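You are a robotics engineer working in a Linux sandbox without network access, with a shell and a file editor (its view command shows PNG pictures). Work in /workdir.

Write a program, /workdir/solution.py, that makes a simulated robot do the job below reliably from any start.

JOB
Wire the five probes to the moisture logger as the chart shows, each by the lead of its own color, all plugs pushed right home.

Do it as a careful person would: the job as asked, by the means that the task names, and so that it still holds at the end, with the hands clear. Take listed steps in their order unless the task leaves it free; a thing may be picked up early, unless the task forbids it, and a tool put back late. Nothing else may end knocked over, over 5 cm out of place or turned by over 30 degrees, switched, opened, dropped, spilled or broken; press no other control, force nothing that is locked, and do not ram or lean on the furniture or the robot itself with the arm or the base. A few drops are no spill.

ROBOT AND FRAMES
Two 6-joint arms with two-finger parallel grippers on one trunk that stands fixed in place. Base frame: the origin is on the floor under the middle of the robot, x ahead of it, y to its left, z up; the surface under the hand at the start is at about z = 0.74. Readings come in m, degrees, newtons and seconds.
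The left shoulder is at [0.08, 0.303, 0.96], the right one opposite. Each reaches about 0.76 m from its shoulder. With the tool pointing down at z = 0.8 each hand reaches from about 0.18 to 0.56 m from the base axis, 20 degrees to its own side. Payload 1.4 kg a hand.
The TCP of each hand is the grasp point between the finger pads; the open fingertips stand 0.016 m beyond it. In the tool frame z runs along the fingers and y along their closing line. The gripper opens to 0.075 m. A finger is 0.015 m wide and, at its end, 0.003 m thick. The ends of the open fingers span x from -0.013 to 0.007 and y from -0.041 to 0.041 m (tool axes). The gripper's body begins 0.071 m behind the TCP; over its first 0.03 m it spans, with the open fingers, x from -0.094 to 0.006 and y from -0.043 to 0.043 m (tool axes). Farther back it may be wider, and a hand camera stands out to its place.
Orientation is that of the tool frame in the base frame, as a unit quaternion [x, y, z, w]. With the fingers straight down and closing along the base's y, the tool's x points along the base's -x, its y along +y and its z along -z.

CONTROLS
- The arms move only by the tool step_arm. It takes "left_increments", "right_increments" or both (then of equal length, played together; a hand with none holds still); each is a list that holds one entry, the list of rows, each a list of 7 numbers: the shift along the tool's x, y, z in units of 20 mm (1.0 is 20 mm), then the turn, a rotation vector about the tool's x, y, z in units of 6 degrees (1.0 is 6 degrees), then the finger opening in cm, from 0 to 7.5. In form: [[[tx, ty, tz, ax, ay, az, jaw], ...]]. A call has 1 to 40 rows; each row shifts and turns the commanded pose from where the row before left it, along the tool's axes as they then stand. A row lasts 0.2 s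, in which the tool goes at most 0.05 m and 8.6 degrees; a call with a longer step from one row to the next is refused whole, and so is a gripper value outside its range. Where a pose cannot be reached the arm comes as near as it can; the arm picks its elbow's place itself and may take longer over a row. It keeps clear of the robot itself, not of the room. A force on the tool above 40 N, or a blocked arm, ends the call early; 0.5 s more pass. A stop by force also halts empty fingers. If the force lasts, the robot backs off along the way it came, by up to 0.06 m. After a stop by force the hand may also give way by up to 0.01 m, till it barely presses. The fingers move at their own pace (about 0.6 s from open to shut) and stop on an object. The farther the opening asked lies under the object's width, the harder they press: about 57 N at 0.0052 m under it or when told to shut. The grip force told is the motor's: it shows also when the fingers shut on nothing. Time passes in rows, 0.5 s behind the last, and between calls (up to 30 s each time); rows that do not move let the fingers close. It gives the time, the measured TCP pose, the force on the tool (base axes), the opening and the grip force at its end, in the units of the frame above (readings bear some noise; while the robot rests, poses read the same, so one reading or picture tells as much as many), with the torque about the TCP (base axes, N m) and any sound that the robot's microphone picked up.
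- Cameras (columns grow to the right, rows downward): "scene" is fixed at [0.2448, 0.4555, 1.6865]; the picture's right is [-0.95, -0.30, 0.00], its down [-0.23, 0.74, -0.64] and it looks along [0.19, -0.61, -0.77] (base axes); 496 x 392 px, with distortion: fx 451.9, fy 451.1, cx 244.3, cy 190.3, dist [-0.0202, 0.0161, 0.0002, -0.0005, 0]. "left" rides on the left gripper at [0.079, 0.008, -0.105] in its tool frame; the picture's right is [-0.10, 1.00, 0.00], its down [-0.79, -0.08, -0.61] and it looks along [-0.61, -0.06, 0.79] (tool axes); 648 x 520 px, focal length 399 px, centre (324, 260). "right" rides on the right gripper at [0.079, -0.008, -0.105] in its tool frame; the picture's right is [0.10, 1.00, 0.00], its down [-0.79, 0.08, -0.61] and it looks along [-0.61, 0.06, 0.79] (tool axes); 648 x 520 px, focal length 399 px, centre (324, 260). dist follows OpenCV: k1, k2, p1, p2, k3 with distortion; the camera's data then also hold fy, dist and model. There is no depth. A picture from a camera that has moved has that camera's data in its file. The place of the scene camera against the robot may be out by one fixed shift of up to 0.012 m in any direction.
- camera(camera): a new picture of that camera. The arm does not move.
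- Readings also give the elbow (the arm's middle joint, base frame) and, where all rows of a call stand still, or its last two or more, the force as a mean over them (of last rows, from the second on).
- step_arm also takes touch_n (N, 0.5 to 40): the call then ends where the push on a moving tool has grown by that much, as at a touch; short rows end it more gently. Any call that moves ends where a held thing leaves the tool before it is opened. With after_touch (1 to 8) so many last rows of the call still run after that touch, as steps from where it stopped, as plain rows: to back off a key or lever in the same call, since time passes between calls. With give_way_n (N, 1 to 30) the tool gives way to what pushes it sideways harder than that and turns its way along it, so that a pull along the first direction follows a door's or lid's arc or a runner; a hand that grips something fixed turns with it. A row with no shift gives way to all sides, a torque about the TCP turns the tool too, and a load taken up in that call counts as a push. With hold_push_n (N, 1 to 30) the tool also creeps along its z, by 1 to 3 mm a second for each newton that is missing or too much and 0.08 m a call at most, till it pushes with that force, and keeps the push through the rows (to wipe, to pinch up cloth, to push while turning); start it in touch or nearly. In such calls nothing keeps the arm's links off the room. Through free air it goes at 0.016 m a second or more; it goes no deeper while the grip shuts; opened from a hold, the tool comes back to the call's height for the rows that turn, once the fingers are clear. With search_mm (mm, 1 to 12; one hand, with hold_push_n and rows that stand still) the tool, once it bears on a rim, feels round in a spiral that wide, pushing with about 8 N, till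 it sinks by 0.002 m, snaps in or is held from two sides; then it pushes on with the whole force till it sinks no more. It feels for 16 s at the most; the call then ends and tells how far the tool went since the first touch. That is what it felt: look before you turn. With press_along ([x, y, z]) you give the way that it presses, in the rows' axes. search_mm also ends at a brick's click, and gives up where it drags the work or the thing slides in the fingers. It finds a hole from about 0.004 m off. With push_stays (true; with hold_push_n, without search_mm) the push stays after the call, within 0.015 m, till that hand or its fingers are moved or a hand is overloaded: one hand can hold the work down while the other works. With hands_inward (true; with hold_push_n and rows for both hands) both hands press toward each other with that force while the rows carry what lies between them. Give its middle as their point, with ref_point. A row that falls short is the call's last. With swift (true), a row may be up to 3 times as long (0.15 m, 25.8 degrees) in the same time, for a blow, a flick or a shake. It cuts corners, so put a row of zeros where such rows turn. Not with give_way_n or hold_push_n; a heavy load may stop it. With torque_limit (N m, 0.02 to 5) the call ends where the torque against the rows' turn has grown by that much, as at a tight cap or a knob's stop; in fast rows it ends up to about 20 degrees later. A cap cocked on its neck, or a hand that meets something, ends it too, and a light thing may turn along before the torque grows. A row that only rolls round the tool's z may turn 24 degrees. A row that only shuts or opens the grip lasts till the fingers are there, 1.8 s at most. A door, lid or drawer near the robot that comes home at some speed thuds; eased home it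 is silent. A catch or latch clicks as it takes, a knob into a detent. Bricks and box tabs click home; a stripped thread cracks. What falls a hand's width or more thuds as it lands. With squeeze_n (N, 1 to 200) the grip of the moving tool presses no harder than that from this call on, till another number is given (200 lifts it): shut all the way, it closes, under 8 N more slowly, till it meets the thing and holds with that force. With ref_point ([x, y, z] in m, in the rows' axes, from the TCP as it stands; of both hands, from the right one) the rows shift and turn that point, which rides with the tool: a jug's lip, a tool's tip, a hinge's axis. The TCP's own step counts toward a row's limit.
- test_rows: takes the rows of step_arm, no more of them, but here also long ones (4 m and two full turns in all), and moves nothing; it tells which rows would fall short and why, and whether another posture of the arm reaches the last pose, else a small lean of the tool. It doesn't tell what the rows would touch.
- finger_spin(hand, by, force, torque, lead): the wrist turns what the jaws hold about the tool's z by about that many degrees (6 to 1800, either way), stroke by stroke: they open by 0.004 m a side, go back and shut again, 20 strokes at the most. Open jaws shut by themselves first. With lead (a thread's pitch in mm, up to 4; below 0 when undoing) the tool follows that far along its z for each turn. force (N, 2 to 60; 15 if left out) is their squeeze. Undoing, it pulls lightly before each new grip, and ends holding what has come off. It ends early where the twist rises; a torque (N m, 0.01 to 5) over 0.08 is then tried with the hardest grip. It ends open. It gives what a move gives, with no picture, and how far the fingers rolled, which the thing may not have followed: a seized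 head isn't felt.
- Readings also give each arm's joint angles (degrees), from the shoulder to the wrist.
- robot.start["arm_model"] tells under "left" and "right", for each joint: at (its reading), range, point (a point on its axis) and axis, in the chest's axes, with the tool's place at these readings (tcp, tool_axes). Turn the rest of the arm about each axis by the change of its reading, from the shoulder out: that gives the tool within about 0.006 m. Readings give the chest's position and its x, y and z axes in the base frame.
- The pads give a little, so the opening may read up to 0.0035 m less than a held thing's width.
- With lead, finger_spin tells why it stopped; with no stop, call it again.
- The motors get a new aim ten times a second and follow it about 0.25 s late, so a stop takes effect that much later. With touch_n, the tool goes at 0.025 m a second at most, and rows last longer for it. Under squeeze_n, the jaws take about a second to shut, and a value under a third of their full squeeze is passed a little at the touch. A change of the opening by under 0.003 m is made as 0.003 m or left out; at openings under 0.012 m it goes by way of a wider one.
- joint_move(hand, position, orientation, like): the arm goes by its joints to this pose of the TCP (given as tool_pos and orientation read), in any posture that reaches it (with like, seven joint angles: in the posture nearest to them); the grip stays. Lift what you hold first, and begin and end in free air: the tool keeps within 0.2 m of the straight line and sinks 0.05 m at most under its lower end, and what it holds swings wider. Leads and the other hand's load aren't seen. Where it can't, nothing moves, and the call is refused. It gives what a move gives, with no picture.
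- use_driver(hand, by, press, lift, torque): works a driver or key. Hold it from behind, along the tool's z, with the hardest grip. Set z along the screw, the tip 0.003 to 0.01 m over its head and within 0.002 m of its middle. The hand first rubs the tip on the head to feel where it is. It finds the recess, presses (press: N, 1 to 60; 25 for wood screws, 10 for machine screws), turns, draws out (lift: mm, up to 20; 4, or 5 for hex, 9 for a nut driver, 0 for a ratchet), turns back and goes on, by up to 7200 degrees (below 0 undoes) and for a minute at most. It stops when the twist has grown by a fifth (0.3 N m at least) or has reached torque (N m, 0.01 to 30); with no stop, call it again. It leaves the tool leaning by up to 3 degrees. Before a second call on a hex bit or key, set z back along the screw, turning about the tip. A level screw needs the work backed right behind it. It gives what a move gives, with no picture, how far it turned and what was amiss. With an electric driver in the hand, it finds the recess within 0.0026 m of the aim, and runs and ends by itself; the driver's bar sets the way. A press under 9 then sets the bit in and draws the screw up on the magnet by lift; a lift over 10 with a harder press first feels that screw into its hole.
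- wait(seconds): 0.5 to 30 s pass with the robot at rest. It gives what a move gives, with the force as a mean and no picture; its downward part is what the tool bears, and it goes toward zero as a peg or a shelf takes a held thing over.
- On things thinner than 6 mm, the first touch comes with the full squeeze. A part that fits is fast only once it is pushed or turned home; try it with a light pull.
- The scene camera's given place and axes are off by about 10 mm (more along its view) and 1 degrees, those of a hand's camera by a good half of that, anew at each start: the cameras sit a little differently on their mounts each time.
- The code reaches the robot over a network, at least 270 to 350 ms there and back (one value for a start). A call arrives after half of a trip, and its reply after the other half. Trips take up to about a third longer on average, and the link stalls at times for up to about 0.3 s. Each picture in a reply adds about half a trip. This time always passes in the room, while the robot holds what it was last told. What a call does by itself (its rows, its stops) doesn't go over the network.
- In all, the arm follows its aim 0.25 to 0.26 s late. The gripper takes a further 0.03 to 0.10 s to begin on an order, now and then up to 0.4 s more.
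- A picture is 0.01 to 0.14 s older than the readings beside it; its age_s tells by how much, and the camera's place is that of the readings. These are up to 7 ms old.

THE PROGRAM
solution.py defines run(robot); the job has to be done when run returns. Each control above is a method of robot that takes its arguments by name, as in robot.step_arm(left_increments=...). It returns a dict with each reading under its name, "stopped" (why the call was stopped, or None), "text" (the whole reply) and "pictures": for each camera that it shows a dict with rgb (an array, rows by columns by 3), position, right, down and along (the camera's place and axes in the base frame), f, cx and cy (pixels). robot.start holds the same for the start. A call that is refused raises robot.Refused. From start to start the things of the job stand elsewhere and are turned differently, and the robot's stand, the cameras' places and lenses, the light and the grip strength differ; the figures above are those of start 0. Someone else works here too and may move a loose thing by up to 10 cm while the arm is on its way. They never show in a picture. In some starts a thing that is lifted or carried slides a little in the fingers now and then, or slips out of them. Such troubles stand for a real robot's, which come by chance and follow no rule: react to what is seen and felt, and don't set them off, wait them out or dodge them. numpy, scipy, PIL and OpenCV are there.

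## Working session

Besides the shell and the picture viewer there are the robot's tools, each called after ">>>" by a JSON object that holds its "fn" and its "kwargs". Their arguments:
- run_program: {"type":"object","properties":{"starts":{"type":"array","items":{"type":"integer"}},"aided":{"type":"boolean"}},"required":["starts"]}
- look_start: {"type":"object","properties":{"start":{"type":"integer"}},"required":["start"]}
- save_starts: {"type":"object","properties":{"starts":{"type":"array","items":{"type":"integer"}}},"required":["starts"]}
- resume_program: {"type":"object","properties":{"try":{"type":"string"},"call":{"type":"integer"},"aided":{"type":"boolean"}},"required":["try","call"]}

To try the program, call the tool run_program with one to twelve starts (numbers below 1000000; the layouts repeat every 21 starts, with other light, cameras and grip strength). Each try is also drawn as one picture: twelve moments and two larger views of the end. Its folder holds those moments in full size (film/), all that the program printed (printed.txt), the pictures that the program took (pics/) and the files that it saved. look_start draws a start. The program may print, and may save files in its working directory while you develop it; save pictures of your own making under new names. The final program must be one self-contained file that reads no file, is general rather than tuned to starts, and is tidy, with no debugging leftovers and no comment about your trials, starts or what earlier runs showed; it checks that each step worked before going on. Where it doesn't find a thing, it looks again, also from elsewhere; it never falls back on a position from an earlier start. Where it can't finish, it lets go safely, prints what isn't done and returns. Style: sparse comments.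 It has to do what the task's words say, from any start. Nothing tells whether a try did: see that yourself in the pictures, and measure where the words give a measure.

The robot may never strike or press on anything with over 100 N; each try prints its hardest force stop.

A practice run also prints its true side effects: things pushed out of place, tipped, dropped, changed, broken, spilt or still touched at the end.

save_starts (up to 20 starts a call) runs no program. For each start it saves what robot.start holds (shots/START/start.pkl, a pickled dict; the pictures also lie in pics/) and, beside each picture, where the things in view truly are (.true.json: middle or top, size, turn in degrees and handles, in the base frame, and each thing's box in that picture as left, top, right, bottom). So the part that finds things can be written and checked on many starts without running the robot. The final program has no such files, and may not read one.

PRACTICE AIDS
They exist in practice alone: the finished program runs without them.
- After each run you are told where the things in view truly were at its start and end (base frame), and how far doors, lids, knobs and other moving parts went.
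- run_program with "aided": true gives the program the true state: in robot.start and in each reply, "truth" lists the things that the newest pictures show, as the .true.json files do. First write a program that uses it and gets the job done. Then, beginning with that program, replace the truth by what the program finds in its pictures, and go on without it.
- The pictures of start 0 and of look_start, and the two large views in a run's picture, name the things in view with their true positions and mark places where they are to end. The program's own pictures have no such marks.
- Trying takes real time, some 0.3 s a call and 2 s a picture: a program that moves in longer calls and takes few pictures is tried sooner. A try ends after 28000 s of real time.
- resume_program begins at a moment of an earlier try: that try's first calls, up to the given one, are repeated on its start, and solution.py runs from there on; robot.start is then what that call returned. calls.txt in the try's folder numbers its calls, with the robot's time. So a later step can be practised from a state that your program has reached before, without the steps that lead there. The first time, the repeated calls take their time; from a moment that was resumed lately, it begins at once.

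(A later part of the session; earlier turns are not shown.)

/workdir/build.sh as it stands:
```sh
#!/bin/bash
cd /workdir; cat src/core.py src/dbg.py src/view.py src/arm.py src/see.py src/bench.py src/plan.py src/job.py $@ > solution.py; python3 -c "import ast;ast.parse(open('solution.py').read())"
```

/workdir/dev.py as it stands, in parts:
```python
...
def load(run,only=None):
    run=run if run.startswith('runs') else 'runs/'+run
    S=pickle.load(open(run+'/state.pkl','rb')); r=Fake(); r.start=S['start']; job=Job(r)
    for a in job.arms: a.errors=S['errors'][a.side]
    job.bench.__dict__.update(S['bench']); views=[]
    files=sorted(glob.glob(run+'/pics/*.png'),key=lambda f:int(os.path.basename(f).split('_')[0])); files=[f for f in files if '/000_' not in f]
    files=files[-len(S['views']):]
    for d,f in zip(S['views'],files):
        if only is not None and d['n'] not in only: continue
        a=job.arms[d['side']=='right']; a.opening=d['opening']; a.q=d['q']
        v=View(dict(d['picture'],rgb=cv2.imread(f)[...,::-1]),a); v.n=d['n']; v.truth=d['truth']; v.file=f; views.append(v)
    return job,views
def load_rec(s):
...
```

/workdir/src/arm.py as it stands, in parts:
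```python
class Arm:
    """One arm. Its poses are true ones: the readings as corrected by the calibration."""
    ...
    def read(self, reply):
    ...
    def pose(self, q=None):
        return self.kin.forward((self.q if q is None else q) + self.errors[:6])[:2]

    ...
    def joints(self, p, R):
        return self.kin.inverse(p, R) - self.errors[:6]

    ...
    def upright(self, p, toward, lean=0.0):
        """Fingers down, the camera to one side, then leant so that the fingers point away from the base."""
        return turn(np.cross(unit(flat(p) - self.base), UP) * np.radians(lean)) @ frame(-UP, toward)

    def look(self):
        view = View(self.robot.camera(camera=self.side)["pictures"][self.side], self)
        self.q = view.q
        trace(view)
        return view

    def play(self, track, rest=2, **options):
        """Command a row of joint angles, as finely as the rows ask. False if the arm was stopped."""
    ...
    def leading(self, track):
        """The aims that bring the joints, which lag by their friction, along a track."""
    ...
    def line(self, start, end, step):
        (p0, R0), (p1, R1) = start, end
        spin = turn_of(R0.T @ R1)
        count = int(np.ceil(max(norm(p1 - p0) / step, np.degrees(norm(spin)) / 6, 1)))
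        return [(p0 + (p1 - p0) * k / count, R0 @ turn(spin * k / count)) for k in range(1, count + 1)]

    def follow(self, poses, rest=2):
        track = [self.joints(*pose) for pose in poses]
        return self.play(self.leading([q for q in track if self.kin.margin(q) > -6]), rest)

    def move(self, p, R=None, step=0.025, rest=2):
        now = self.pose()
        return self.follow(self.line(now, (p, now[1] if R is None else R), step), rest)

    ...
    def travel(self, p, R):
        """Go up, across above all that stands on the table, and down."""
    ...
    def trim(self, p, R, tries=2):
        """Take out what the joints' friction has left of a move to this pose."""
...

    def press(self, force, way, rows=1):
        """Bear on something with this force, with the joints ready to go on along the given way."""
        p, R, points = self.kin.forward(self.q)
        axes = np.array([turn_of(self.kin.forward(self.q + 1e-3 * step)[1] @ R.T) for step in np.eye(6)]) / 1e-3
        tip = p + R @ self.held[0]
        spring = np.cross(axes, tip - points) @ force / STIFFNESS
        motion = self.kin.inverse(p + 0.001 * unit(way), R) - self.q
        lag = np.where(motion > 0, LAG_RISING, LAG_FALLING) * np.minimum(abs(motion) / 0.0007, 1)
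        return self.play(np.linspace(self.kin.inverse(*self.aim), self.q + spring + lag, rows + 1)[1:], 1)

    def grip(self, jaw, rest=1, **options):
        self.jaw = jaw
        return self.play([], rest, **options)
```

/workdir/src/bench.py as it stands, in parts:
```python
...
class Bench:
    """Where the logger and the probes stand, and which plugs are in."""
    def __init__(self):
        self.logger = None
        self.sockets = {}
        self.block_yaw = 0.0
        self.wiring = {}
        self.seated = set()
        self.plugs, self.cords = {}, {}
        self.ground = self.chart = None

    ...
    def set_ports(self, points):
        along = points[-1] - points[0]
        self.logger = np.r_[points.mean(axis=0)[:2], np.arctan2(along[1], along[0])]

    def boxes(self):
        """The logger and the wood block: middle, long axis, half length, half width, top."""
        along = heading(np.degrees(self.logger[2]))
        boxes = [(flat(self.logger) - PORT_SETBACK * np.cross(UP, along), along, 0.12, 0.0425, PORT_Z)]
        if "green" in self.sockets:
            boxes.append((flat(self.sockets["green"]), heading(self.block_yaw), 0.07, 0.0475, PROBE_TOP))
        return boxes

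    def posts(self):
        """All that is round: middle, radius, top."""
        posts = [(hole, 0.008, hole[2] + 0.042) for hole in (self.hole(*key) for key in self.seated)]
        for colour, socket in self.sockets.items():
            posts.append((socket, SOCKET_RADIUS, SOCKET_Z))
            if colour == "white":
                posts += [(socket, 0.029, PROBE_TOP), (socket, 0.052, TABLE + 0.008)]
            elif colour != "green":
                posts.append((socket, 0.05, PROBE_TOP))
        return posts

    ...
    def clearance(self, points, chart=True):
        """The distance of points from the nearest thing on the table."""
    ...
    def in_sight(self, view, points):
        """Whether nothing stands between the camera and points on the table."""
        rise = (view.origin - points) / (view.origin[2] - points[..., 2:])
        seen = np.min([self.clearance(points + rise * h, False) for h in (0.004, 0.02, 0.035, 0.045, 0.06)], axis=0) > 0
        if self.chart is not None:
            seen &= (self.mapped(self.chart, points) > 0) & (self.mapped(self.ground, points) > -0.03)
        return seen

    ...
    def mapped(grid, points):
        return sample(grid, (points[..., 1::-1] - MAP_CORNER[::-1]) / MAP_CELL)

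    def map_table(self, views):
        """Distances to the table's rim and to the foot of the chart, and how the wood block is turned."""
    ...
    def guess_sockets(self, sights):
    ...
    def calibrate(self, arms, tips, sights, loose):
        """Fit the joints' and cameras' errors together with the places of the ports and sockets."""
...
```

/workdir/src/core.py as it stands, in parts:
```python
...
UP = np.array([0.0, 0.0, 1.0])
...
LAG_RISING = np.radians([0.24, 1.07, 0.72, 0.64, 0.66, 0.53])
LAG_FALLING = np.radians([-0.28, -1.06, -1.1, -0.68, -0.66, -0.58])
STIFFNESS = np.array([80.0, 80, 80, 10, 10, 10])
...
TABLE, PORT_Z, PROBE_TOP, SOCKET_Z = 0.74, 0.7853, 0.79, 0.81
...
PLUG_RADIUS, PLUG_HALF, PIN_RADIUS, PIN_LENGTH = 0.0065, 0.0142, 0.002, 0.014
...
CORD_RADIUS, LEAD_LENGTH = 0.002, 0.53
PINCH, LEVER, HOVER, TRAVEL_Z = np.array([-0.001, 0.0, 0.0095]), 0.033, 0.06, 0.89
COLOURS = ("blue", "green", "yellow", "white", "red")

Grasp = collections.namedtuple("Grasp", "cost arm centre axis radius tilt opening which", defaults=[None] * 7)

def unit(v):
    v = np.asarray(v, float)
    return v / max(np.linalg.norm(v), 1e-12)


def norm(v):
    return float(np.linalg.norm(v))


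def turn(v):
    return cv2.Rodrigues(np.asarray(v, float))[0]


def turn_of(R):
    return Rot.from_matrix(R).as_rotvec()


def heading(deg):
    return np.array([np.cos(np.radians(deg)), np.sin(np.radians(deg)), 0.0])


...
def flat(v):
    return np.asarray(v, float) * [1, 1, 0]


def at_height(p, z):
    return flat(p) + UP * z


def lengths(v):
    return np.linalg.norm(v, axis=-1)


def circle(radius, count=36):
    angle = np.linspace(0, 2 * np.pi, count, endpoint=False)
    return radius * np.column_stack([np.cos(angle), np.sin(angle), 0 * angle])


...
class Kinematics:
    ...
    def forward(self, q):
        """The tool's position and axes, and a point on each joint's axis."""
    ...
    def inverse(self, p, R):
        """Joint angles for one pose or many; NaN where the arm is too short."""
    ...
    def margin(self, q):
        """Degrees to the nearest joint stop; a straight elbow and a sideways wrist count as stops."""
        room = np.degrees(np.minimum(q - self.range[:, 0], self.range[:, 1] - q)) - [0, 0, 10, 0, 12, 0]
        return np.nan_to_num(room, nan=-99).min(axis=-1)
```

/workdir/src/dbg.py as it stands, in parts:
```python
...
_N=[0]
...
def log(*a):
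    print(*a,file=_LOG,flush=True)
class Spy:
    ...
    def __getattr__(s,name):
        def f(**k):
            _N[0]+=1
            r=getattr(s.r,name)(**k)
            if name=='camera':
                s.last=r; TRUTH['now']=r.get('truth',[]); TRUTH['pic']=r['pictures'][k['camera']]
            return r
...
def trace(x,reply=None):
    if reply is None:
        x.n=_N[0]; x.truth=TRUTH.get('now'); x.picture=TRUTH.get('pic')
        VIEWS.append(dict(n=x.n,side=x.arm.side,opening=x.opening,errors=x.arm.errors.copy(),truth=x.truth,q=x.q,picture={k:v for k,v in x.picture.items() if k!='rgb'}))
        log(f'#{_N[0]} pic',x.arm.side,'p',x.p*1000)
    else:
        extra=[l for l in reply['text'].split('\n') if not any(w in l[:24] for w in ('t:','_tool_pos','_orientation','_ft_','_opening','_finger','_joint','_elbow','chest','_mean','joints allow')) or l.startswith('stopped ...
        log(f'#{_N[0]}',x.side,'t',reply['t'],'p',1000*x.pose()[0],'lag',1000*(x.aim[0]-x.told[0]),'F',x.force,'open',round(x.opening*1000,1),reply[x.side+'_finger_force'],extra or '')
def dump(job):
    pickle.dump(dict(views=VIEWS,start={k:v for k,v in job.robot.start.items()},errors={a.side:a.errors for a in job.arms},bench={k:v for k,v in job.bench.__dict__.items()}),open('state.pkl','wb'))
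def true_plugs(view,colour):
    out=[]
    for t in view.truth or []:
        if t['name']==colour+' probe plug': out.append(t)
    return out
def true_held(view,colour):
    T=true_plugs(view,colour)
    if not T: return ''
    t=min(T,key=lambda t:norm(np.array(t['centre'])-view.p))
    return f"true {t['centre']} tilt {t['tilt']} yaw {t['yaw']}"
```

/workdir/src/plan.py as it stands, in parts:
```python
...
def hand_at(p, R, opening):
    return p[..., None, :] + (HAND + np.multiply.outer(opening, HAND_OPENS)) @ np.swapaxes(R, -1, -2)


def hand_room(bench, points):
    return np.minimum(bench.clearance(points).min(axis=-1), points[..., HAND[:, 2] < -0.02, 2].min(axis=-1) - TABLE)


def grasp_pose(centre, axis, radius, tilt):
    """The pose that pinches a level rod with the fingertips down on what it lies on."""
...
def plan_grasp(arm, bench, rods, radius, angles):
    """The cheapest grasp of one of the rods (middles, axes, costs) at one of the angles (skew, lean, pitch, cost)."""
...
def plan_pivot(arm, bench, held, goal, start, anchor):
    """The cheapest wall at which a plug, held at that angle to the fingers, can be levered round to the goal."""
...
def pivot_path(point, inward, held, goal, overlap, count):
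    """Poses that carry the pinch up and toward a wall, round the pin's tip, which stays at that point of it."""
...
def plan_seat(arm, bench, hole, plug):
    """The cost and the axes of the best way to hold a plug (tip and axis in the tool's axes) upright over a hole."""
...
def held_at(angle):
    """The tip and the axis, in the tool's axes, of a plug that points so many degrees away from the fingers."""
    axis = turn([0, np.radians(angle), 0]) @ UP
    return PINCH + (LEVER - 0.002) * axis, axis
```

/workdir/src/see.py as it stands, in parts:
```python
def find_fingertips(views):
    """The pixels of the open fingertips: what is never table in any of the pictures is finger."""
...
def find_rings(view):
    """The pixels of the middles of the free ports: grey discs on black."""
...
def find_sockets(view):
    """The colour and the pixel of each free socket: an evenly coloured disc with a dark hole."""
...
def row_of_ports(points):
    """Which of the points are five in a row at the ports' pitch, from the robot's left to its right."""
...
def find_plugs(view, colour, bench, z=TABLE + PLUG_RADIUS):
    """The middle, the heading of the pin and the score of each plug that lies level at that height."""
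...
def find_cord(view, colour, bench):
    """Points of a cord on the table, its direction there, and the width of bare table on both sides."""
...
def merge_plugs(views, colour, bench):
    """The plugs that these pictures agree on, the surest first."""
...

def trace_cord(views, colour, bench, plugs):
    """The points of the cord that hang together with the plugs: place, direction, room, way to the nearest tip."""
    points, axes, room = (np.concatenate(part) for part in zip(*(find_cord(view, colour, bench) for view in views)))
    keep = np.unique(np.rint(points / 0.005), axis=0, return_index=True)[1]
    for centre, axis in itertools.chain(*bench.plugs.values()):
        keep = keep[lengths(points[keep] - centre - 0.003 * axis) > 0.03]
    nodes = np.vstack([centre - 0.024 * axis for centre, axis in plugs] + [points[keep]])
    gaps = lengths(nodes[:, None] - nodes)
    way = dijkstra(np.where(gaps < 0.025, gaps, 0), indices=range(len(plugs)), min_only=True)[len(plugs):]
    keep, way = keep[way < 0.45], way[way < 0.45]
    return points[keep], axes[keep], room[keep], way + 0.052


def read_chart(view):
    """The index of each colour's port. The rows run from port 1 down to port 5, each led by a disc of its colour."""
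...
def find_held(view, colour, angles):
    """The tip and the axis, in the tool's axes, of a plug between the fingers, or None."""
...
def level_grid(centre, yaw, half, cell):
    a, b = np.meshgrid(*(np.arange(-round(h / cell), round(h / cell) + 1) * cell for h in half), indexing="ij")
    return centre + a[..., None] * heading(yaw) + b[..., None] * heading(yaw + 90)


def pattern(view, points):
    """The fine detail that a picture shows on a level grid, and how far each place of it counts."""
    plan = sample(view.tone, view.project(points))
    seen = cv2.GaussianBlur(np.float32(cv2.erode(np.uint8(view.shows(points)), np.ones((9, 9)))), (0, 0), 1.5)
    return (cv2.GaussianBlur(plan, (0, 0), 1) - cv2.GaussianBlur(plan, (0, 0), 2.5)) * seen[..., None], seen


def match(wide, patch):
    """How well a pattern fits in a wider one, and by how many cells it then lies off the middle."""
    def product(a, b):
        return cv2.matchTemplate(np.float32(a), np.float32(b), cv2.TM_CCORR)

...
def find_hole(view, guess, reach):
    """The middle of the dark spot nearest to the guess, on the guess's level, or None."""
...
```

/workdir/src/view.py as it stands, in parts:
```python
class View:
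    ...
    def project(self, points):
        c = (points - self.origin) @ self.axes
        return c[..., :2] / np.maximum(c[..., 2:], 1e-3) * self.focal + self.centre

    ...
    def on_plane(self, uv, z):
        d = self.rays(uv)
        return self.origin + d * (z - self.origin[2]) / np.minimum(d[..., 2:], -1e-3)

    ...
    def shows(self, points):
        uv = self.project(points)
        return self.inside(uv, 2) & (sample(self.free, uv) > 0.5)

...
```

```bash
cd /workdir && python3 - <<'EOF'
s=open('src/arm.py').read()
i=s.index("    def press(self"); j=s.index("    def grip(self")
s=s[:i]+'''    def press(self, force, rows=1):
        """Aim the joints so far beyond where they stand that the held plug's tip bears with this force."""
        p, R, points = self.kin.forward(self.q)
        axes = np.array([turn_of(self.kin.forward(self.q + 1e-3 * step)[1] @ R.T) for step in np.eye(6)]) / 1e-3
        spring = np.cross(axes, p + R @ self.held[0] - points) @ force / STIFFNESS
        aim = self.q + spring + np.clip(2 * spring, LAG_FALLING, LAG_RISING)
        return self.play(np.linspace(self.kin.inverse(*self.aim), aim, rows + 1)[1:], 1)

    def nudge(self, shift):
        return self.play([self.kin.inverse(self.aim[0] + shift, self.aim[1])], 1)

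    def tip(self):
        p, R = self.pose()
        return p + R @ self.held[0]

'''+s[j:]
open('src/arm.py','w').write(s)

s=open('src/plan.py').read()
s+='''

def grasp_angles(skews, leans, pitches, lean_scale, best_pitch=0):
    angles = np.array(list(itertools.product(skews, leans, pitches)), float)
    skew, lean, pitch = angles.T
    return np.column_stack([angles, 5 * abs(np.sin(np.radians(skew))) + (lean / lean_scale) ** 2 + abs(pitch - best_pitch) / 15])


ANY_SKEW = (0, 20, -20, 40, -40, 180, 160, -160, 140, -140)
CORD_ANGLES = grasp_angles(ANY_SKEW, (0, 8, -8, 15, -15), (0, 12, -12, 24, -24, -36, -44), 8)
PLUG_ANGLES = grasp_angles(ANY_SKEW, (0, 8, -8, 16, -16, 24, -24, 31, -31), (0, 12, -12, 24, -24), 12)
PIN_FIRST_ANGLES = grasp_angles((0, 12, -12, 25, -25), (0, 6, -6, 12, -12), (-15, -8, 0, 8, 15, 22), 6, 12)


def hanging_pose(arm, p, toward):
    """The pose at p with the camera on that side that leans away from the base no more than it must."""
    R = np.array([arm.upright(p, toward, lean) for lean in range(0, 86, 5)])
    return p, R[np.minimum(arm.margin(p, R), 8).argmax()]


def lay_track(short):
    """The hand's way (out, aside, up) that lays a lead, held this far from a tip, with both pins pointing back."""
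    long = LEAD_LENGTH - short
    if long - short < 0.12:
        return np.array([[-0.04, 0, long + 0.04], [long - 0.04, 0, 0.03], [long - 0.01, 0, 0.02]])
    bend = (long - short) / 2
    track = [[-0.04, -0.028, long + 0.04], [bend, -0.028, long - bend], [bend, 0.028, short + bend - 0.055],
             [0.05, 0.028, short]]
    return np.array(track + [[short + 0.04, 0.028, 0.02]] * int(short > 0.04))


def plan_lay(arm, bench, colour, short, by_plug):
    """The cost and the poses for laying a lead out beside the logger, where its plugs are easy to get at."""
    middle, along = bench.boxes()[0][:2]
    holes = flat([bench.hole(colour, end) for end in ENDS])
    others = np.reshape([p for c, points in bench.cords.items() if c != colour for p in points], (-1, 3))
    track = lay_track(short)
    track = np.vstack([np.linspace(a, b, int(norm(b - a) / 0.025) + 2)[1:] for a, b in zip(track, track[1:])])
    choices = []
    for sign, gap, shift, skew in itertools.product((-1, 1), (0.08, 0.11), np.linspace(-0.06, 0.06, 7), (-20, -10, 0, 10, 20)):
        out = turn(UP * np.radians(skew)) @ along * sign
        first = middle + sign * (0.12 + gap) * along + shift * np.cross(UP, along) + TABLE * UP
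        aside = np.cross(UP, out) * np.sign(np.cross(UP, out)[0])
        places = first + track @ np.array([out, aside, UP])
        floor = at_height(places, TABLE)
        room = np.minimum(bench.clearance(floor), bench.mapped(bench.ground, floor) - 0.01)
        room = np.minimum(room, lengths(floor[:, None] - others).min(axis=1, initial=1) + 0.02)
        near = track[:, 0] < 0.12
        cost = 300 * max(0.07 - room[near].min(), 0) + 100 * max(0.03 - room.min(), 0) + abs(skew) / 20
        choices.append((cost + 10 * lengths(holes - flat(first)).sum(), places, -out if by_plug else -aside))
    for cost, places, toward in sorted(choices, key=lambda choice: choice[0])[::3]:
        for sign in (1, -1) if by_plug else (1,):
            poses = [hanging_pose(arm, p, sign * toward) for p in (places[0], places[-1] + 0.01 * UP)]
            if min(arm.margin(*pose) for pose in poses) > 3 and hand_room(bench, hand_at(*poses[1], 0.02)) > 0.003:
                return cost, places, sign * toward
    return np.inf, None, None
'''
open('src/plan.py','w').write(s)
s=open('src/core.py').read()
s=s.replace('''"white", "red")
''','''"white", "red")
ENDS = ("port", "probe")
''')
open('src/core.py','w').write(s)
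EOF
cat > src/job.py <<'EOF'


class Unfinished(Exception):
    pass


class Job:
    def __init__(self, robot):
        self.robot = robot
        self.arms = [Arm(robot, side) for side in ("left", "right")]
        self.bench = Bench()
        self.busy = None

    def park(self, arm):
        outward = heading(60 * arm.sign)
        p = arm.base + 0.3 * outward + 1.05 * UP
        arm.travel(p, arm.upright(p, -outward, 25))

    def use(self, arm):
        if self.busy not in (None, arm):
            self.park(self.busy)
        self.busy = arm
        return arm

    def nearest(self, point):
        return min(self.arms, key=lambda arm: norm(arm.base - flat(point)) - 0.06 * (arm is self.busy))

    def glance(self, target, distance=0.3, roll=0, arm=None):
        """A picture from above the target, or None if no arm gets there."""
        arm = arm or self.nearest(target)
        inward = unit(arm.base - flat(target))
        for lean, extra in sorted(itertools.product(range(0, 55, 6), range(-100, 101, 20)),
                                  key=lambda c: c[0] + abs(c[1]) / 2):
            R = arm.upright(target, turn(UP * np.radians(roll + extra)) @ inward, lean)
            eye, axes = arm.eye(np.zeros(3), R)
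            sight = axes @ unit([0, -0.3, 1])
            p = target - sight * max(distance, (0.9 + eye[2] - target[2]) / max(-sight[2], 0.3)) - eye
            if arm.margin(p, R) > 4:
                if arm.held is None:
                    arm.jaw = 7.5
                self.use(arm).travel(p, R)
                return arm.look()
        return None

    def survey(self):
        """Find the logger, the probes, the table's rim and the leads, and calibrate both arms on the way."""
        bench, sights, tips = self.bench, [], []

        def note(view):
            if view is not None:
                sights.append((view, find_rings(view), find_sockets(view)))

        self.park(self.arms[1])
        for arm in self.arms:
            for bearing, radius, lean in ((50, 0.3, 3), (30, 0.42, 10), (0, 0.42, 10), (0, 0.23, 0),
                                          (-40, 0.29, 3), (-32, 0.42, 10)):
                outward = heading(bearing * arm.sign)
                p = arm.base + radius * outward + UP
                self.use(arm).travel(p, arm.upright(p, -outward, lean))
                note(arm.look())
        for attempt in range(6):
            points = max((view.on_plane(rings, PORT_Z) for view, rings, _ in sights[::-1]),
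                         key=lambda points: len(points) + 10 * (row_of_ports(points) is not None))
            if row_of_ports(points) is not None:
                bench.set_ports(points[row_of_ports(points)])
                break
            if len(points):
                note(self.glance(np.median(points, axis=0), 0.36, (0, 40, -40)[attempt % 3]))
        else:
            raise Unfinished("the logger was not found")
        ports = bench.ports()
        main = self.nearest(ports[2])
        for arm in sorted(self.arms, key=lambda arm: arm is main):
            if arm is main:
                shots = [(ports[0], 0.24, 70), (ports[1], 0.22, 10), (ports[2] + [0.06, 0, 0], 0.32, 0),
                         (ports[3], 0.22, -20), (ports[4], 0.24, -75)]
            else:
                end = ports[0 if arm.sign > 0 else 4]
                shots = [(end + [0.05, 0, 0], 0.3, 50), (end, 0.28, 0), (end + [0.1, 0.1 * arm.sign, 0], 0.28, -60)]
            for shot in shots:
                note(self.glance(*shot, arm))
            own = [view for view, _, _ in sights if view.arm is arm]
            pixels = find_fingertips(own)
            if pixels is not None:
                tips.append((own[0], pixels))
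        bench.guess_sockets(sights)
        for loose in (True, False):
            bench.calibrate(self.arms, tips, sights, loose)
        views = [view for view, _, _ in sights]
        bench.map_table(views)
        lid = bench.lid()
        bench.lid_pattern = pattern(max(views, key=lambda view: view.shows(lid).mean() - norm(view.origin - ports[2]) / 2), lid)
        for colour in COLOURS:
            bench.plugs[colour] = merge_plugs(views, colour, bench)
        for colour in COLOURS:
            bench.cords[colour] = trace_cord(views, colour, bench)[0]
        self.study_chart(main)

    def study_chart(self, arm):
        for aside, lean in itertools.product((0, 0.15, -0.15, 0.3, -0.3), (38, 46)):
            outward = unit(flat(self.bench.ports()[2]) + [0.4, aside, 0] - arm.base)
            p = arm.base + 0.36 * outward + 1.05 * UP
            arm.jaw = 0
            self.use(arm).travel(p, arm.upright(p, -outward, lean))
            self.bench.wiring = read_chart(arm.look())
            if self.bench.wiring:
                return
        raise Unfinished("the chart could not be read")

    def locate(self, colour, count):
        """Look for so many loose plugs of a lead: where they were last, then all over the table."""
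        bench, views = self.bench, []
        known = [centre for centre, _ in bench.plugs[colour]] + list(bench.cords[colour][::10])
        middle = at_height(bench.ports()[2], TABLE)
        spots = [middle + [x, y, 0] for x in (0, 0.27) for y in np.arange(-0.5, 0.51, 0.25)]
        spots.sort(key=lambda spot: norm(spot - (known[0] if known else middle)))
        plugs = []
        for k, target in enumerate(known + spots):
            if k >= len(known) and len(plugs) >= count:
                break
            if k < len(known) and any(view.shows(target + circle(0.03, 8)).all() and bench.in_sight(view, target) for view in views):
                continue
            views += filter(None, [self.glance(target)])
            plugs = merge_plugs(views, colour, bench)[:count]
        bench.plugs[colour] = plugs
        cord = trace_cord(views, colour, bench)
        bench.cords[colour] = cord[0]
        log('located', colour, [(c * 1000, a * 100) for c, a in plugs], len(cord[0]), [t['centre'] for t in true_plugs(views[-1], colour)])
        return cord

    def plan_plugging(self, colour, end):
        """The best way to pick up a loose plug of this lead and to stand it up for its hole, or None."""
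        bench, best = self.bench, (np.inf, None, None)
        hole = bench.hole(colour, end)
        for k, (centre, axis) in enumerate(bench.plugs[colour]):
            anchor = bench.hole(colour, "port") if end == "probe" else bench.plugs[colour][k - 1][0]
            if end == "port" and norm(anchor - hole) > 0.36:
                continue
            for arm in self.arms:
                seat, goal = min((plan_seat(arm, bench, hole, held_at(angle))[0] + (angle - 22) / 3, angle)
                                 for angle in (22, 28, 34, 40))
                grasp = plan_grasp(arm, bench, (centre[None], axis[None], np.zeros(1)), PLUG_RADIUS, PIN_FIRST_ANGLES)
                if seat + grasp.cost < best[0]:
                    held = 90 - np.degrees(np.arctan2(grasp.tilt[0, 2], grasp.tilt[2, 2]))
                    cost = seat + grasp.cost + plan_pivot(arm, bench, held, goal, centre, anchor)[0]
                    log('  option', arm.side, centre * 1000, 'seat', round(seat, 1), goal, 'grasp', round(grasp.cost, 1), round(held), 'total', round(cost, 1))
                    if cost < best[0]:
                        best = cost, grasp, (held, goal, anchor)
        return best

    def grasp(self, grasp, colour, squeeze):
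        """Come down on a plug or a cord, looking at it twice, and shut the fingers. False if it is not in them."""
        arm, centre, axis = self.use(grasp.arm), grasp.centre, grasp.axis
        arm.jaw = 100 * grasp.opening
        log('grasp', arm.side, centre * 1000, 'cost', round(grasp.cost, 1), Rot.from_matrix(grasp.tilt).as_euler('ZXY', degrees=True), grasp.opening)
        for gap, go in ((HOVER, arm.travel), (0.024, arm.move)):
            p, R = grasp_pose(centre, axis, grasp.radius, grasp.tilt)
            go(p - gap * R[:, 2], R)
            view = arm.look()
            if grasp.radius == PLUG_RADIUS:
                seen = [plug[:2] for plug in find_plugs(view, colour, self.bench) if plug[1] @ axis > 0.7]
            else:
                seen = [(point, way * np.sign(way @ axis)) for point, way, _ in zip(*find_cord(view, colour, self.bench))]
            seen = sorted((rod for rod in seen if norm(rod[0] - centre) < 0.02), key=lambda rod: norm(rod[0] - centre))
            log('  seen', [(r[0] * 1000, r[1] * 100) for r in seen[:1]])
            if seen:
                centre, axis = seen[0][0], unit(sum(rod[1] for rod in seen[:3]))
            elif gap == HOVER:
                return False
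        p, R = grasp_pose(centre, axis, grasp.radius, grasp.tilt)
        p = p - 0.002 * axis * (grasp.radius == PLUG_RADIUS)
        arm.move(p - 0.014 * R[:, 2], R, rest=1)
        arm.trim(p - 0.014 * R[:, 2], R)
        arm.move(p - 0.002 * UP, R, 0.006)
        log('  off', R.T @ (arm.pose()[0] - p) * 1000)
        arm.grip(0, squeeze_n=squeeze)
        arm.grip(0, 2)
        arm.move(p - HOVER * R[:, 2], R, 0.015)
        return abs(arm.opening - 2 * grasp.radius + 0.001) < 0.0025

    def let_go(self, arm, opening=0.024):
        arm.held = None
        arm.grip(100 * opening)
        p, R = arm.pose()
        arm.move(p + 0.05 * UP, R, 0.012, 0)

    def carry(self, colour, cord):
        """Lift a lead clear of everything and lay it out beside the logger."""
        bench, options = self.bench, []
        points, axes, room, way = cord
        some = np.unique(np.rint(points / 0.015), axis=0, return_index=True)[1]
        rods = points[some], axes[some], 40 * np.maximum(0.24 - way[some], 0) + 300 * np.maximum(0.02 - room[some], 0)
        for arm in self.arms:
            grasps = [plan_grasp(arm, bench, (centre[None], axis[None], np.array([6.0])), PLUG_RADIUS, PLUG_ANGLES)
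                      for centre, axis in bench.plugs[colour]]
            grasp = min(grasps + [plan_grasp(arm, bench, rods, CORD_RADIUS, CORD_ANGLES)], key=lambda grasp: grasp.cost)
            if grasp.arm:
                by_plug = grasp.radius == PLUG_RADIUS
                short = 0.02 if by_plug else min(way[some][grasp.which] + 0.01, LEAD_LENGTH / 2)
                cost, places, toward = plan_lay(arm, bench, colour, short, by_plug)
                log('  carry option', arm.side, round(grasp.cost, 1), round(cost, 1), round(short, 2))
                options.append((grasp.cost + cost, grasp, places, toward))
        cost, grasp, places, toward = min(options, key=lambda option: option[0], default=[np.inf] * 4)
        if cost == np.inf:
            raise Unfinished(f"the {colour} lead is out of reach")
        arm = grasp.arm
        if not self.grasp(grasp, colour, 20):
            return self.let_go(arm)
        top = places[0, 2] + 0.09
        p, R = arm.pose()
        outward = unit(flat(p) - arm.base)
        side = turn(np.cross(-UP, R[:, 2])).T @ R[:, 0]
        lifted = next(pose for pose in (hanging_pose(arm, at_height(p, top) - back * outward, side)
                                        for back in np.arange(0, 0.3, 0.01)) if arm.margin(*pose) > 3)
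        above = hanging_pose(arm, at_height(places[0], top), toward)
        held = arm.follow(arm.line((p, R), lifted, 0.02))
        held = held and arm.play(arm.leading(np.linspace(arm.q, arm.joints(*above), 25)), 5)
        held = held and arm.follow(arm.line(above, hanging_pose(arm, places[0], toward), 0.02)
                                   + [hanging_pose(arm, p, toward) for p in places])
        self.let_go(arm)
        bench.plugs[colour], bench.cords[colour] = [], at_height(places[3:], TABLE)

    def track_logger(self, view):
        """Keep the logger's place true to this picture. Returns how far it was off."""
        bench = self.bench
        wide = (0.23, 0.15)
        fits = [(*match(pattern(view, bench.lid(skew, wide)), bench.lid_pattern), skew) for skew in range(-30, 31, 3)]
        score, shift, skew = max(fits, key=lambda fit: fit[0] - abs(fit[2]) / 300)
        log('  logger', round(float(score), 2), shift, skew, 'share', view.shows(bench.lid()).mean().round(2))
        return 0

    def stand_up(self, arm, colour, held, goal, anchor):
        """Lever the loosely held plug against a wall until it points nearly along the fingers."""
        plug = find_held(arm.look(), colour, np.arange(held - 12, held + 13, 4))
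        if plug is None:
            return False
        cost, wall = plan_pivot(arm, self.bench, held, goal, arm.pose()[0], anchor)
        log('wall', wall[0] * 1000, wall[1] * 100, round(cost, 1))
        p, R = pivot_path(*wall, held, goal, 0, 2)[0]
        extra = plug[0] @ plug[1] - PINCH @ plug[1] + 0.002 - LEVER
        arm.travel(p - 0.02 * wall[1] + 0.05 * UP, R)
        self.track_logger(arm.look())
        arm.move(p - 0.015 * wall[1], R, rest=0)
        arm.follow(pivot_path(*wall, held, goal, 0.02 - extra / 2, 15))
        p, R = arm.pose()
        arm.move(p - 0.02 * wall[1], R, 0.01, 0)
        arm.move(p - 0.05 * wall[1] + 0.06 * UP, R)
        arm.grip(0, 2, squeeze_n=200)
        view = arm.look()
        find_held(view, colour, np.arange(60, 100, 4))
        arm.held = find_held(view, colour, np.arange(4, 52, 4))
        return arm.held is not None

    def insert(self, arm, colour, end):
        bench = self.bench
        hole = bench.hole(colour, end)
        cost, R = plan_seat(arm, bench, hole, arm.held)
        log('seat', round(cost, 1), hole * 1000)
        arm.travel(hole + 0.025 * UP - R @ arm.held[0], R)
        view = arm.look()
        self.track_logger(view)
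        find_held(view, colour, np.arange(4, 52, 4))
        for height, reach in ((0.009, 0.012), (0.004, 0.005)):
            seen = find_hole(view, hole, reach)
            log('  hole', None if seen is None else (seen - hole) * 1000)
            if seen is not None:
                hole = seen
                patch = pattern(view, level_grid(hole, 0, (0.018, 0.018), 0.0003))
            elif reach > 0.01:
                return False
            arm.move(hole + height * UP - R @ arm.held[0], R, 0.008, 1)
            arm.trim(hole + height * UP - R @ arm.held[0], R)
            view = arm.look()

        def offset(view):
            score, shift = match(pattern(view, level_grid(hole, 0, (0.026, 0.026), 0.0003)), patch)
            miss = view.on_plane(view.project(view.p + view.R @ arm.held[0]), hole[2]) - hole - 0.0003 * np.r_[shift, 0]
            log('  offset', miss * 1000, 'score', round(float(score), 2), 'shift', shift * 0.3, 'tip', (arm.tip() - hole) * 1000, true_held(view, colour))
            return miss

        offset(view)
        for _ in range(8):
            z = arm.tip()[2]
            arm.nudge(-0.003 * UP)
            if z - arm.tip()[2] < 0.0012 and arm.tip()[2] < hole[2] + 0.005:
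                break
        surface = arm.tip()[2]
        for attempt in range(4):
            drag, last = 1.0, None
            for _ in range(12):
                miss = offset(arm.look())
                if norm(miss) < 0.0007 or arm.tip()[2] < surface - 0.0025:
                    break
                if last is not None and norm(miss - last) < 0.0004:
                    drag += 0.35
                last = miss
                arm.press(-3 * UP - unit(miss) * (drag + 150 * norm(miss)))
            for force in range(7, 37, 3):
                arm.press(-force * UP, 2)
                log('  push', force, 'sunk', round((surface - arm.tip()[2]) * 1000, 1))
                if "snap" in arm.text:
                    arm.press(-(force + 3) * UP, 2)
                    log('  home', round((surface - arm.tip()[2]) * 1000, 1))
                    arm.press(0 * UP, 2)
                    offset(arm.look())
                    return True
                if force > 9 and surface - arm.tip()[2] < 0.003:
                    break
            arm.press(-2 * UP, 2)
        return False

    def wire(self, colour):
        bench = self.bench
        for _ in range(8):
            ends = [end for end in ENDS if (colour, end) not in bench.seated]
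            if not ends:
                return
            checkpoint(self)
            cord = self.locate(colour, len(ends))
            cost, grasp, pivot = self.plan_plugging(colour, ends[0])
            if cost > 30:
                self.carry(colour, cord)
                continue
            arm = grasp.arm
            if self.grasp(grasp, colour, 5) and self.stand_up(arm, colour, *pivot) and self.insert(arm, colour, ends[0]):
                bench.seated.add((colour, ends[0]))
                bench.plugs[colour] = [plug for plug in bench.plugs[colour] if norm(plug[0] - grasp.centre) > 0.005]
                bench.cords[colour] = np.zeros((0, 3))
                log('SEATED', colour, ends[0])
            else:
                raise Unfinished('step failed')
            self.let_go(arm)


def run(robot):
    job = Job(Spy(robot)) if "arm_model" in robot.start and not RESUME else restore(robot)
    try:
        if not job.bench.wiring:
            job.survey()
        for colour in ("yellow", "blue", "green", "red", "white"):
            job.wire(colour)
    except Unfinished as reason:
        print("Not finished:", reason)
    finally:
        dump(job)
EOF
python3 - <<'EOF'
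s=open('/workdir/src/see.py').read()
s=s.replace('''def trace_cord(views, colour, bench, plugs):
    """The points of the cord that hang together with the plugs: place, direction, room, way to the nearest tip."""
''','''def trace_cord(views, colour, bench):
    """The points of the cord that hang together with the plugs: place, direction, room, way to the nearest tip."""
    plugs = bench.plugs[colour]
''')
s=s.replace('''    nodes = np.vstack([centre''','''    if not plugs:
        return points[:0], axes[:0], room[:0], room[:0]
    nodes = np.vstack([centre''')
open('/workdir/src/see.py','w').write(s)
s=open('/workdir/src/bench.py').read()
s=s.replace('''    def posts(self''','''    def lid(self, skew=0, half=(0.126, 0.048)):
        return level_grid(at_height(self.logger, PORT_Z), np.degrees(self.logger[2]) + skew, half, 0.001)

    def posts(self''')
s=s.replace("self.ground = self.chart = None","self.ground = self.chart = self.lid_pattern = None")
open('/workdir/src/bench.py','w').write(s)
s=open('/workdir/src/dbg.py').read()
s=s.replace('''            if name=='camera':''','''            if name=='step_arm': _N[1]=_N[0]
            if name=='camera':''').replace("_N=[0]","_N=[0,0]\nRESUME=open('/workdir/param').read().strip() if not globals().get('OFFLINE') else ''")
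s=s.replace("q=x.q,picture","q=x.q,held=x.held,picture")
s+='''def checkpoint(job):
    log('CHECKPOINT',_N[1])
    pickle.dump(dict(start=dict(job.robot.start),n=_N[1],busy=job.busy and job.busy.side,bench=job.bench.__dict__,arms=[{k:v for k,v in a.__dict__.items() if k not in ('robot','kin')} for a in job.arms]),open(f'ck{_N[1]}.pkl','wb'))
def restore(robot):
    S=pickle.load(open(RESUME,'rb')); spy=Spy(robot); spy.start=S['start']; job=Job(spy); _N[0]=_N[1]=S['n']
    job.bench.__dict__.update(S['bench'])
    for a,d in zip(job.arms,S['arms']):
        a.__dict__.update(d)
        if a.side==S['busy']: job.busy=a
    return job
'''
open('/workdir/src/dbg.py','w').write(s)
s=open('/workdir/dev.py').read()
s=s.replace("a.q=d['q']\n","a.q=d['q']; a.held=d.get('held')\n")
open('/workdir/dev.py','w').write(s)
EOF
echo -n > param; ./build.sh
cat > t7.py <<'EOF'
from dev import *
import dev,time
dev.log=lambda *a:None
for s in ('013_start0','013_start15',22,23,24,26,30,33,36,38):
    job,V=load(s) if isinstance(s,str) else load_rec(s); b=job.bench
    if isinstance(s,str): V=V[:-1]
    b.map_table(V); b.wiring={c:k for k,c in enumerate(COLOURS)}; t=time.time()
    for c in COLOURS: b.plugs[c]=merge_plugs(V,c,b)
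    for c in COLOURS: b.cords[c]=trace_cord(V,c,b)[0]
    out=[]
    for c in COLOURS:
        r=job.plan_plugging(c,'port'); out.append(f'{c[0]}{len(b.plugs[c])} {r[0]:.1f}')
    b.cords['blue']=b.cords['yellow']=np.zeros((0,3))
    for c in ('green','red','white'):
        out.append(c[0]+str([[round(float(plan_lay(a,b,c,sh,bp)[0]),1) for sh,bp in ((0.26,0),(0.02,1))] for a in job.arms]))
    print(s,round(time.time()-t,1),' '.join(out))
lid=b.lid(); b.lid_pattern=pattern(max(V, key=lambda view: view.shows(lid).mean() - norm(view.origin - b.ports()[2]) / 2), lid)
dev.log=print
t=time.time()
for v in V: job.track_logger(v)
print(time.time()-t)
EOF
python3 t7.py 2>&1 | tail -40
```

```text
013_start0 5.6 b2 0.8 g2 6.2 y2 4.9 w2 inf r2 inf g[[3.3, 11.6], [3.3, 11.6]] r[[7.7, 14.6], [5.5, 13.5]] w[[8.3, 16.7], [4.6, 13.1]]
013_start15 5.5 b2 1.4 g2 3.2 y2 inf w2 inf r2 6.2 g[[7.0, 13.5], [8.3, 13.5]] r[[4.1, 9.2], [4.1, 9.2]] w[[3.5, 9.0], [3.5, 9.0]]
22 5.1 b2 0.8 g2 4.5 y2 inf w2 inf r2 5.4 g[[3.4, 9.3], [3.4, 9.3]] r[[5.9, 11.4], [5.9, 11.4]] w[[8.5, 13.6], [7.9, 13.6]]
23 5.1 b2 1.7 g2 3.7 y2 inf w2 inf r2 7.9 g[[3.8, 11.4], [3.8, 11.4]] r[[7.1, 13.7], [3.7, 10.2]] w[[8.4, 15.7], [3.2, 10.1]]
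24 5.0 b2 1.3 g2 4.2 y2 inf w2 inf r2 8.3 g[[3.4, 10.2], [3.4, 10.2]] r[[5.7, 12.0], [5.7, 12.0]] w[[11.5, 14.7], [6.4, 14.7]]
26 4.5 b2 1.5 g0 inf y2 4.5 w1 inf r2 inf g[[8.9, 17.9], [8.9, 17.9]] r[[11.4, 20.7], [8.6, 16.8]] w[[13.0, 22.1], [7.7, 15.9]]
30 4.7 b2 1.2 g2 3.7 y2 3.9 w0 inf r2 3.5 g[[3.3, 9.0], [3.3, 9.0]] r[[9.2, 11.2], [4.5, 11.2]] w[[11.4, 13.3], [3.8, 12.3]]
33 4.8 b2 1.4 g2 inf y2 inf w2 inf r2 13.2 g[[5.0, 12.0], [5.0, 12.0]] r[[8.0, 14.4], [3.9, 10.8]] w[[9.9, 16.4], [3.4, 10.2]]
36 4.8 b2 1.4 g2 4.1 y2 inf w2 inf r2 6.1 g[[6.4, 13.9], [8.9, 13.9]] r[[4.1, 9.6], [4.1, 9.6]] w[[3.5, 9.3], [3.5, 9.3]]
38 4.1 b2 0.8 g2 5.2 y2 inf w0 inf r2 inf g[[5.7, 14.0], [14.0, 23.8]] r[[8.1, 16.2], [8.1, 18.3]] w[[7.2, 17.4], [7.2, 17.4]]
  logger 0.59 [0.3 0.1] 0 share 0.25
  logger 0.16 [-19.2  50.9] 0 share 0.0
  logger 0.25 [82.2 29.3] -15 share 0.0
  logger 0.84 [-0.8  0.4] 0 share 0.89
  logger 0.76 [ 1.6 -0.7] 0 share 0.42
  logger 0.08 [49.7 89.8] 0 share 0.0
  logger 0.0 [-103. -101.] 0 share 0.0
  logger 0.0 [-103. -101.] 0 share 0.0
  logger 0.0 [-103. -101.] 0 share 0.0
  logger 0.06 [ 98.1 100.4] 0 share 0.0
  logger 0.23 [ 27.1 -59.6] -3 share 0.0
  logger 0.64 [-3.1  2.5] 0 share 0.66
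  logger 0.9 [0. 0.] 0 share 0.98
  logger 0.8 [ 0.1 -0.6] 0 share 0.82
  logger 0.76 [-1.3 -0.2] 0 share 0.51
  logger 0.85 [-0.1  0.2] 0 share 0.9
  logger 0.8 [-1.4  0.6] 0 share 0.85
  logger 0.79 [0.5 0.2] 0 share 0.82
  logger 0.77 [0.3 0.3] 0 share 0.51
  logger 0.82 [-0.3  0.7] 0 share 0.92
11.792160272598267
```

```bash
cd /workdir && python3 - <<'EOF'
s=open('src/job.py').read()
s=s.replace('''            if end == "port" and norm(anchor - hole) > 0.36:
                continue
''','''            if end == "port" and norm(anchor - hole) > 0.33:
                dragged = np.linspace(anchor, at_height(hole, anchor[2]) + 0.27 * unit(flat(anchor - hole)), 10)
                if bench.clearance(dragged).min() < 0.025:
                    continue
                anchor = dragged[-1]
''')
open('src/job.py','w').write(s)
EOF
python3 t7.py 2>&1 | head -10 | cut -c1-70; ./build.sh
```

```text
013_start0 5.2 b2 0.8 g2 6.2 y2 4.9 w2 inf r2 inf g[[3.3, 11.6], [3.3,
013_start15 5.6 b2 1.4 g2 3.2 y2 inf w2 inf r2 6.2 g[[7.0, 13.5], [8.3
22 4.9 b2 0.8 g2 4.5 y2 10.2 w2 inf r2 5.4 g[[3.4, 9.3], [3.4, 9.3]] r
23 4.9 b2 1.7 g2 3.7 y2 inf w2 inf r2 7.9 g[[3.8, 11.4], [3.8, 11.4]] 
24 4.8 b2 1.3 g2 4.2 y2 inf w2 inf r2 8.0 g[[3.4, 10.2], [3.4, 10.2]] 
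26 4.5 b2 1.5 g0 inf y2 4.5 w1 inf r2 inf g[[8.9, 17.9], [8.9, 17.9]] 
30 5.1 b2 1.2 g2 3.7 y2 3.9 w0 inf r2 3.5 g[[3.3, 9.0], [3.3, 9.0]] r[
33 5.4 b2 1.4 g2 inf y2 12.7 w2 inf r2 13.2 g[[5.0, 12.0], [5.0, 12.0]
36 5.0 b2 1.4 g2 4.1 y2 inf w2 inf r2 6.1 g[[6.4, 13.9], [8.9, 13.9]] 
38 4.3 b2 0.8 g2 5.2 y2 15.4 w0 inf r2 inf g[[5.7, 14.0], [14.0, 23.8]
```

>>> {"fn": "run_program", "kwargs": {"starts": [0,2,15], "aided": true}}

```text
start 0: the program ran to its end; ended at 554 s after 307 calls; force stops 0; side effects: ml blue lead b is still touched; ml blue lead is still touched; picture: runs/014_start0/film.png
truly, at the start (base frame, m): blue probe lead middle [0.395, -0.561, 0.743]; blue probe plug middle [0.35, -0.442, 0.746], turned 19.0 degrees; blue probe plug middle [0.397, -0.433, 0.746], turned 34.0 degrees; green probe lead middle [0.666, -0.275, 0.743]; green probe plug middle [0.614, -0.166, 0.746], turned -161.0 degrees; green probe plug middle [0.657, -0.144, 0.746], turned -159.0 degrees; yellow probe lead middle [0.361, -0.073, 0.743]; yellow probe plug middle [0.328, 0.04, 0.746], turned 141.0 degrees; yellow probe plug middle [0.376, 0.043, 0.746], turned 10.0 degrees; white probe lead middle [0.593, 0.059, 0.743]; white probe plug middle [0.502, 0.153, 0.746], turned -171.0 degrees; white probe plug middle [0.547, 0.167, 0.746], turned -171.0 degrees; red probe lead middle [0.689, -0.582, 0.743]; red probe plug middle [0.669, -0.456, 0.746], turned 37.0 degrees; red probe plug middle [0.718, -0.458, 0.746], turned 168.0 degrees; moisture logger middle [0.379, -0.265, 0.762], turned -89.0 degrees
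truly, at the end (base frame, m): blue probe lead middle [0.44, -0.255, 0.791]; blue probe plug middle [0.382, -0.425, 0.757], turned 146.0 degrees; blue probe plug middle [0.391, -0.174, 0.804], turned 29.0 degrees; green probe lead middle [0.666, -0.275, 0.743]; green probe plug middle [0.614, -0.166, 0.746], turned -161.0 degrees; green probe plug middle [0.657, -0.144, 0.746], turned -159.0 degrees; yellow probe lead middle [0.479, -0.36, 0.802]; yellow probe plug middle [0.387, -0.265, 0.797], turned 16.0 degrees; yellow probe plug middle [0.496, -0.423, 0.822], turned -24.0 degrees; white probe lead middle [0.593, 0.059, 0.743]; white probe plug middle [0.502, 0.153, 0.746], turned -171.0 degrees; white probe plug middle [0.547, 0.167, 0.746], turned -171.0 degrees; red probe lead middle [0.689, -0.582, 0.743]; red probe plug middle [0.669, -0.456, 0.746], turned 37.0 degrees; red probe plug middle [0.718, -0.458, 0.746], turned 168.0 degrees; moisture logger middle [0.382, -0.265, 0.762], turned -92.0 degrees
Not finished: step failed

start 2: the program ran to its end; ended at 288 s after 100 calls; force stops 0; side effects: ml yellow lead a on the floor; ml yellow lead b on the floor; picture: runs/014_start2/film.png
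truly, at the start (base frame, m): blue probe lead middle [0.455, -0.617, 0.743]; blue probe plug middle [0.362, -0.528, 0.746], turned 42.0 degrees; blue probe plug middle [0.402, -0.5, 0.746], turned 47.0 degrees; green probe lead middle [0.632, -0.365, 0.743]; green probe plug middle [0.606, -0.252, 0.746], turned -170.0 degrees; green probe plug middle [0.652, -0.239, 0.746], turned -168.0 degrees; yellow probe lead middle [0.325, -0.08, 0.743]; yellow probe plug middle [0.367, 0.041, 0.746], turned -29.0 degrees; yellow probe plug middle [0.409, 0.017, 0.746], turned -29.0 degrees; white probe lead middle [0.585, -0.104, 0.743]; white probe plug middle [0.595, 0.024, 0.746], turned 152.0 degrees; white probe plug middle [0.641, 0.009, 0.746], turned 155.0 degrees; red probe lead middle [0.601, -0.585, 0.743]; red probe plug middle [0.629, -0.461, 0.746], turned 173.0 degrees; moisture logger middle [0.386, -0.266, 0.762], turned -91.0 degrees; long walnut block middle [0.352, 0.595, 0.749], turned -91.0 degrees
truly, at the end (base frame, m): blue probe lead middle [0.455, -0.617, 0.743]; blue probe plug middle [0.362, -0.528, 0.746], turned 42.0 degrees; blue probe plug middle [0.402, -0.5, 0.746], turned 47.0 degrees; green probe lead middle [0.632, -0.365, 0.743]; green probe plug middle [0.606, -0.252, 0.746], turned -170.0 degrees; green probe plug middle [0.652, -0.239, 0.746], turned -168.0 degrees; white probe lead middle [0.585, -0.104, 0.743]; white probe plug middle [0.595, 0.024, 0.746], turned 152.0 degrees; white probe plug middle [0.641, 0.009, 0.746], turned 155.0 degrees; red probe lead middle [0.601, -0.585, 0.743]; red probe plug middle [0.629, -0.461, 0.746], turned 173.0 degrees; air probe stand middle [0.509, -0.537, 0.775], turned -93.0 degrees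; door slab core middle [0.5, -0.425, 0.775], turned -90.0 degrees; long walnut block middle [0.352, 0.595, 0.749], turned -91.0 degrees; middle slab core middle [0.499, -0.301, 0.775], turned -87.0 degrees; short walnut block middle [0.352, 0.735, 0.749], turned -89.0 degrees
Not finished: the yellow lead is out of reach

start 15: the program ran to its end; ended at 365 s after 160 calls; force stops 0; side effects: ml yellow lead a is still touched; ml yellow lead is still touched; picture: runs/014_start15/film.png
truly, at the start (base frame, m): blue probe lead middle [0.289, -0.043, 0.736]; blue probe plug middle [0.328, 0.078, 0.746], turned -30.0 degrees; blue probe plug middle [0.369, 0.054, 0.746], turned -31.0 degrees; green probe lead middle [0.636, 0.259, 0.743]; green probe plug middle [0.598, 0.381, 0.746], turned 169.0 degrees; green probe plug middle [0.646, 0.386, 0.746], turned 178.0 degrees; yellow probe lead middle [0.322, 0.586, 0.743]; yellow probe plug middle [0.328, 0.713, 0.746], turned -2.0 degrees; yellow probe plug middle [0.374, 0.702, 0.746], turned -3.0 degrees; white probe lead middle [0.651, 0.529, 0.743]; white probe plug middle [0.588, 0.641, 0.746], turned 178.0 degrees; white probe plug middle [0.634, 0.656, 0.746], turned -172.0 degrees; red probe lead middle [0.637, -0.037, 0.743]; red probe plug middle [0.601, 0.085, 0.746], turned 44.0 degrees; red probe plug middle [0.649, 0.09, 0.746], turned 175.0 degrees; air probe stand middle [0.52, -0.005, 0.775], turned -97.0 degrees
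truly, at the end (base frame, m): blue probe lead middle [0.289, -0.043, 0.736]; blue probe plug middle [0.328, 0.079, 0.747], turned -31.0 degrees; blue probe plug middle [0.369, 0.054, 0.746], turned -31.0 degrees; green probe lead middle [0.636, 0.259, 0.743]; green probe plug middle [0.598, 0.381, 0.746], turned 169.0 degrees; green probe plug middle [0.646, 0.386, 0.746], turned 178.0 degrees; yellow probe lead middle [0.413, 0.193, 0.795]; yellow probe plug middle [0.393, 0.295, 0.811], turned -12.0 degrees; yellow probe plug middle [0.518, 0.065, 0.747], turned 49.0 degrees; white probe lead middle [0.651, 0.529, 0.743]; white probe plug middle [0.588, 0.641, 0.746], turned 178.0 degrees; white probe plug middle [0.634, 0.656, 0.746], turned -172.0 degrees; red probe lead middle [0.637, -0.037, 0.743]; red probe plug middle [0.601, 0.085, 0.746], turned 44.0 degrees; red probe plug middle [0.649, 0.09, 0.746], turned 175.0 degrees; moisture logger middle [0.385, 0.296, 0.762], turned -87.0 degrees
Not finished: step failed
```

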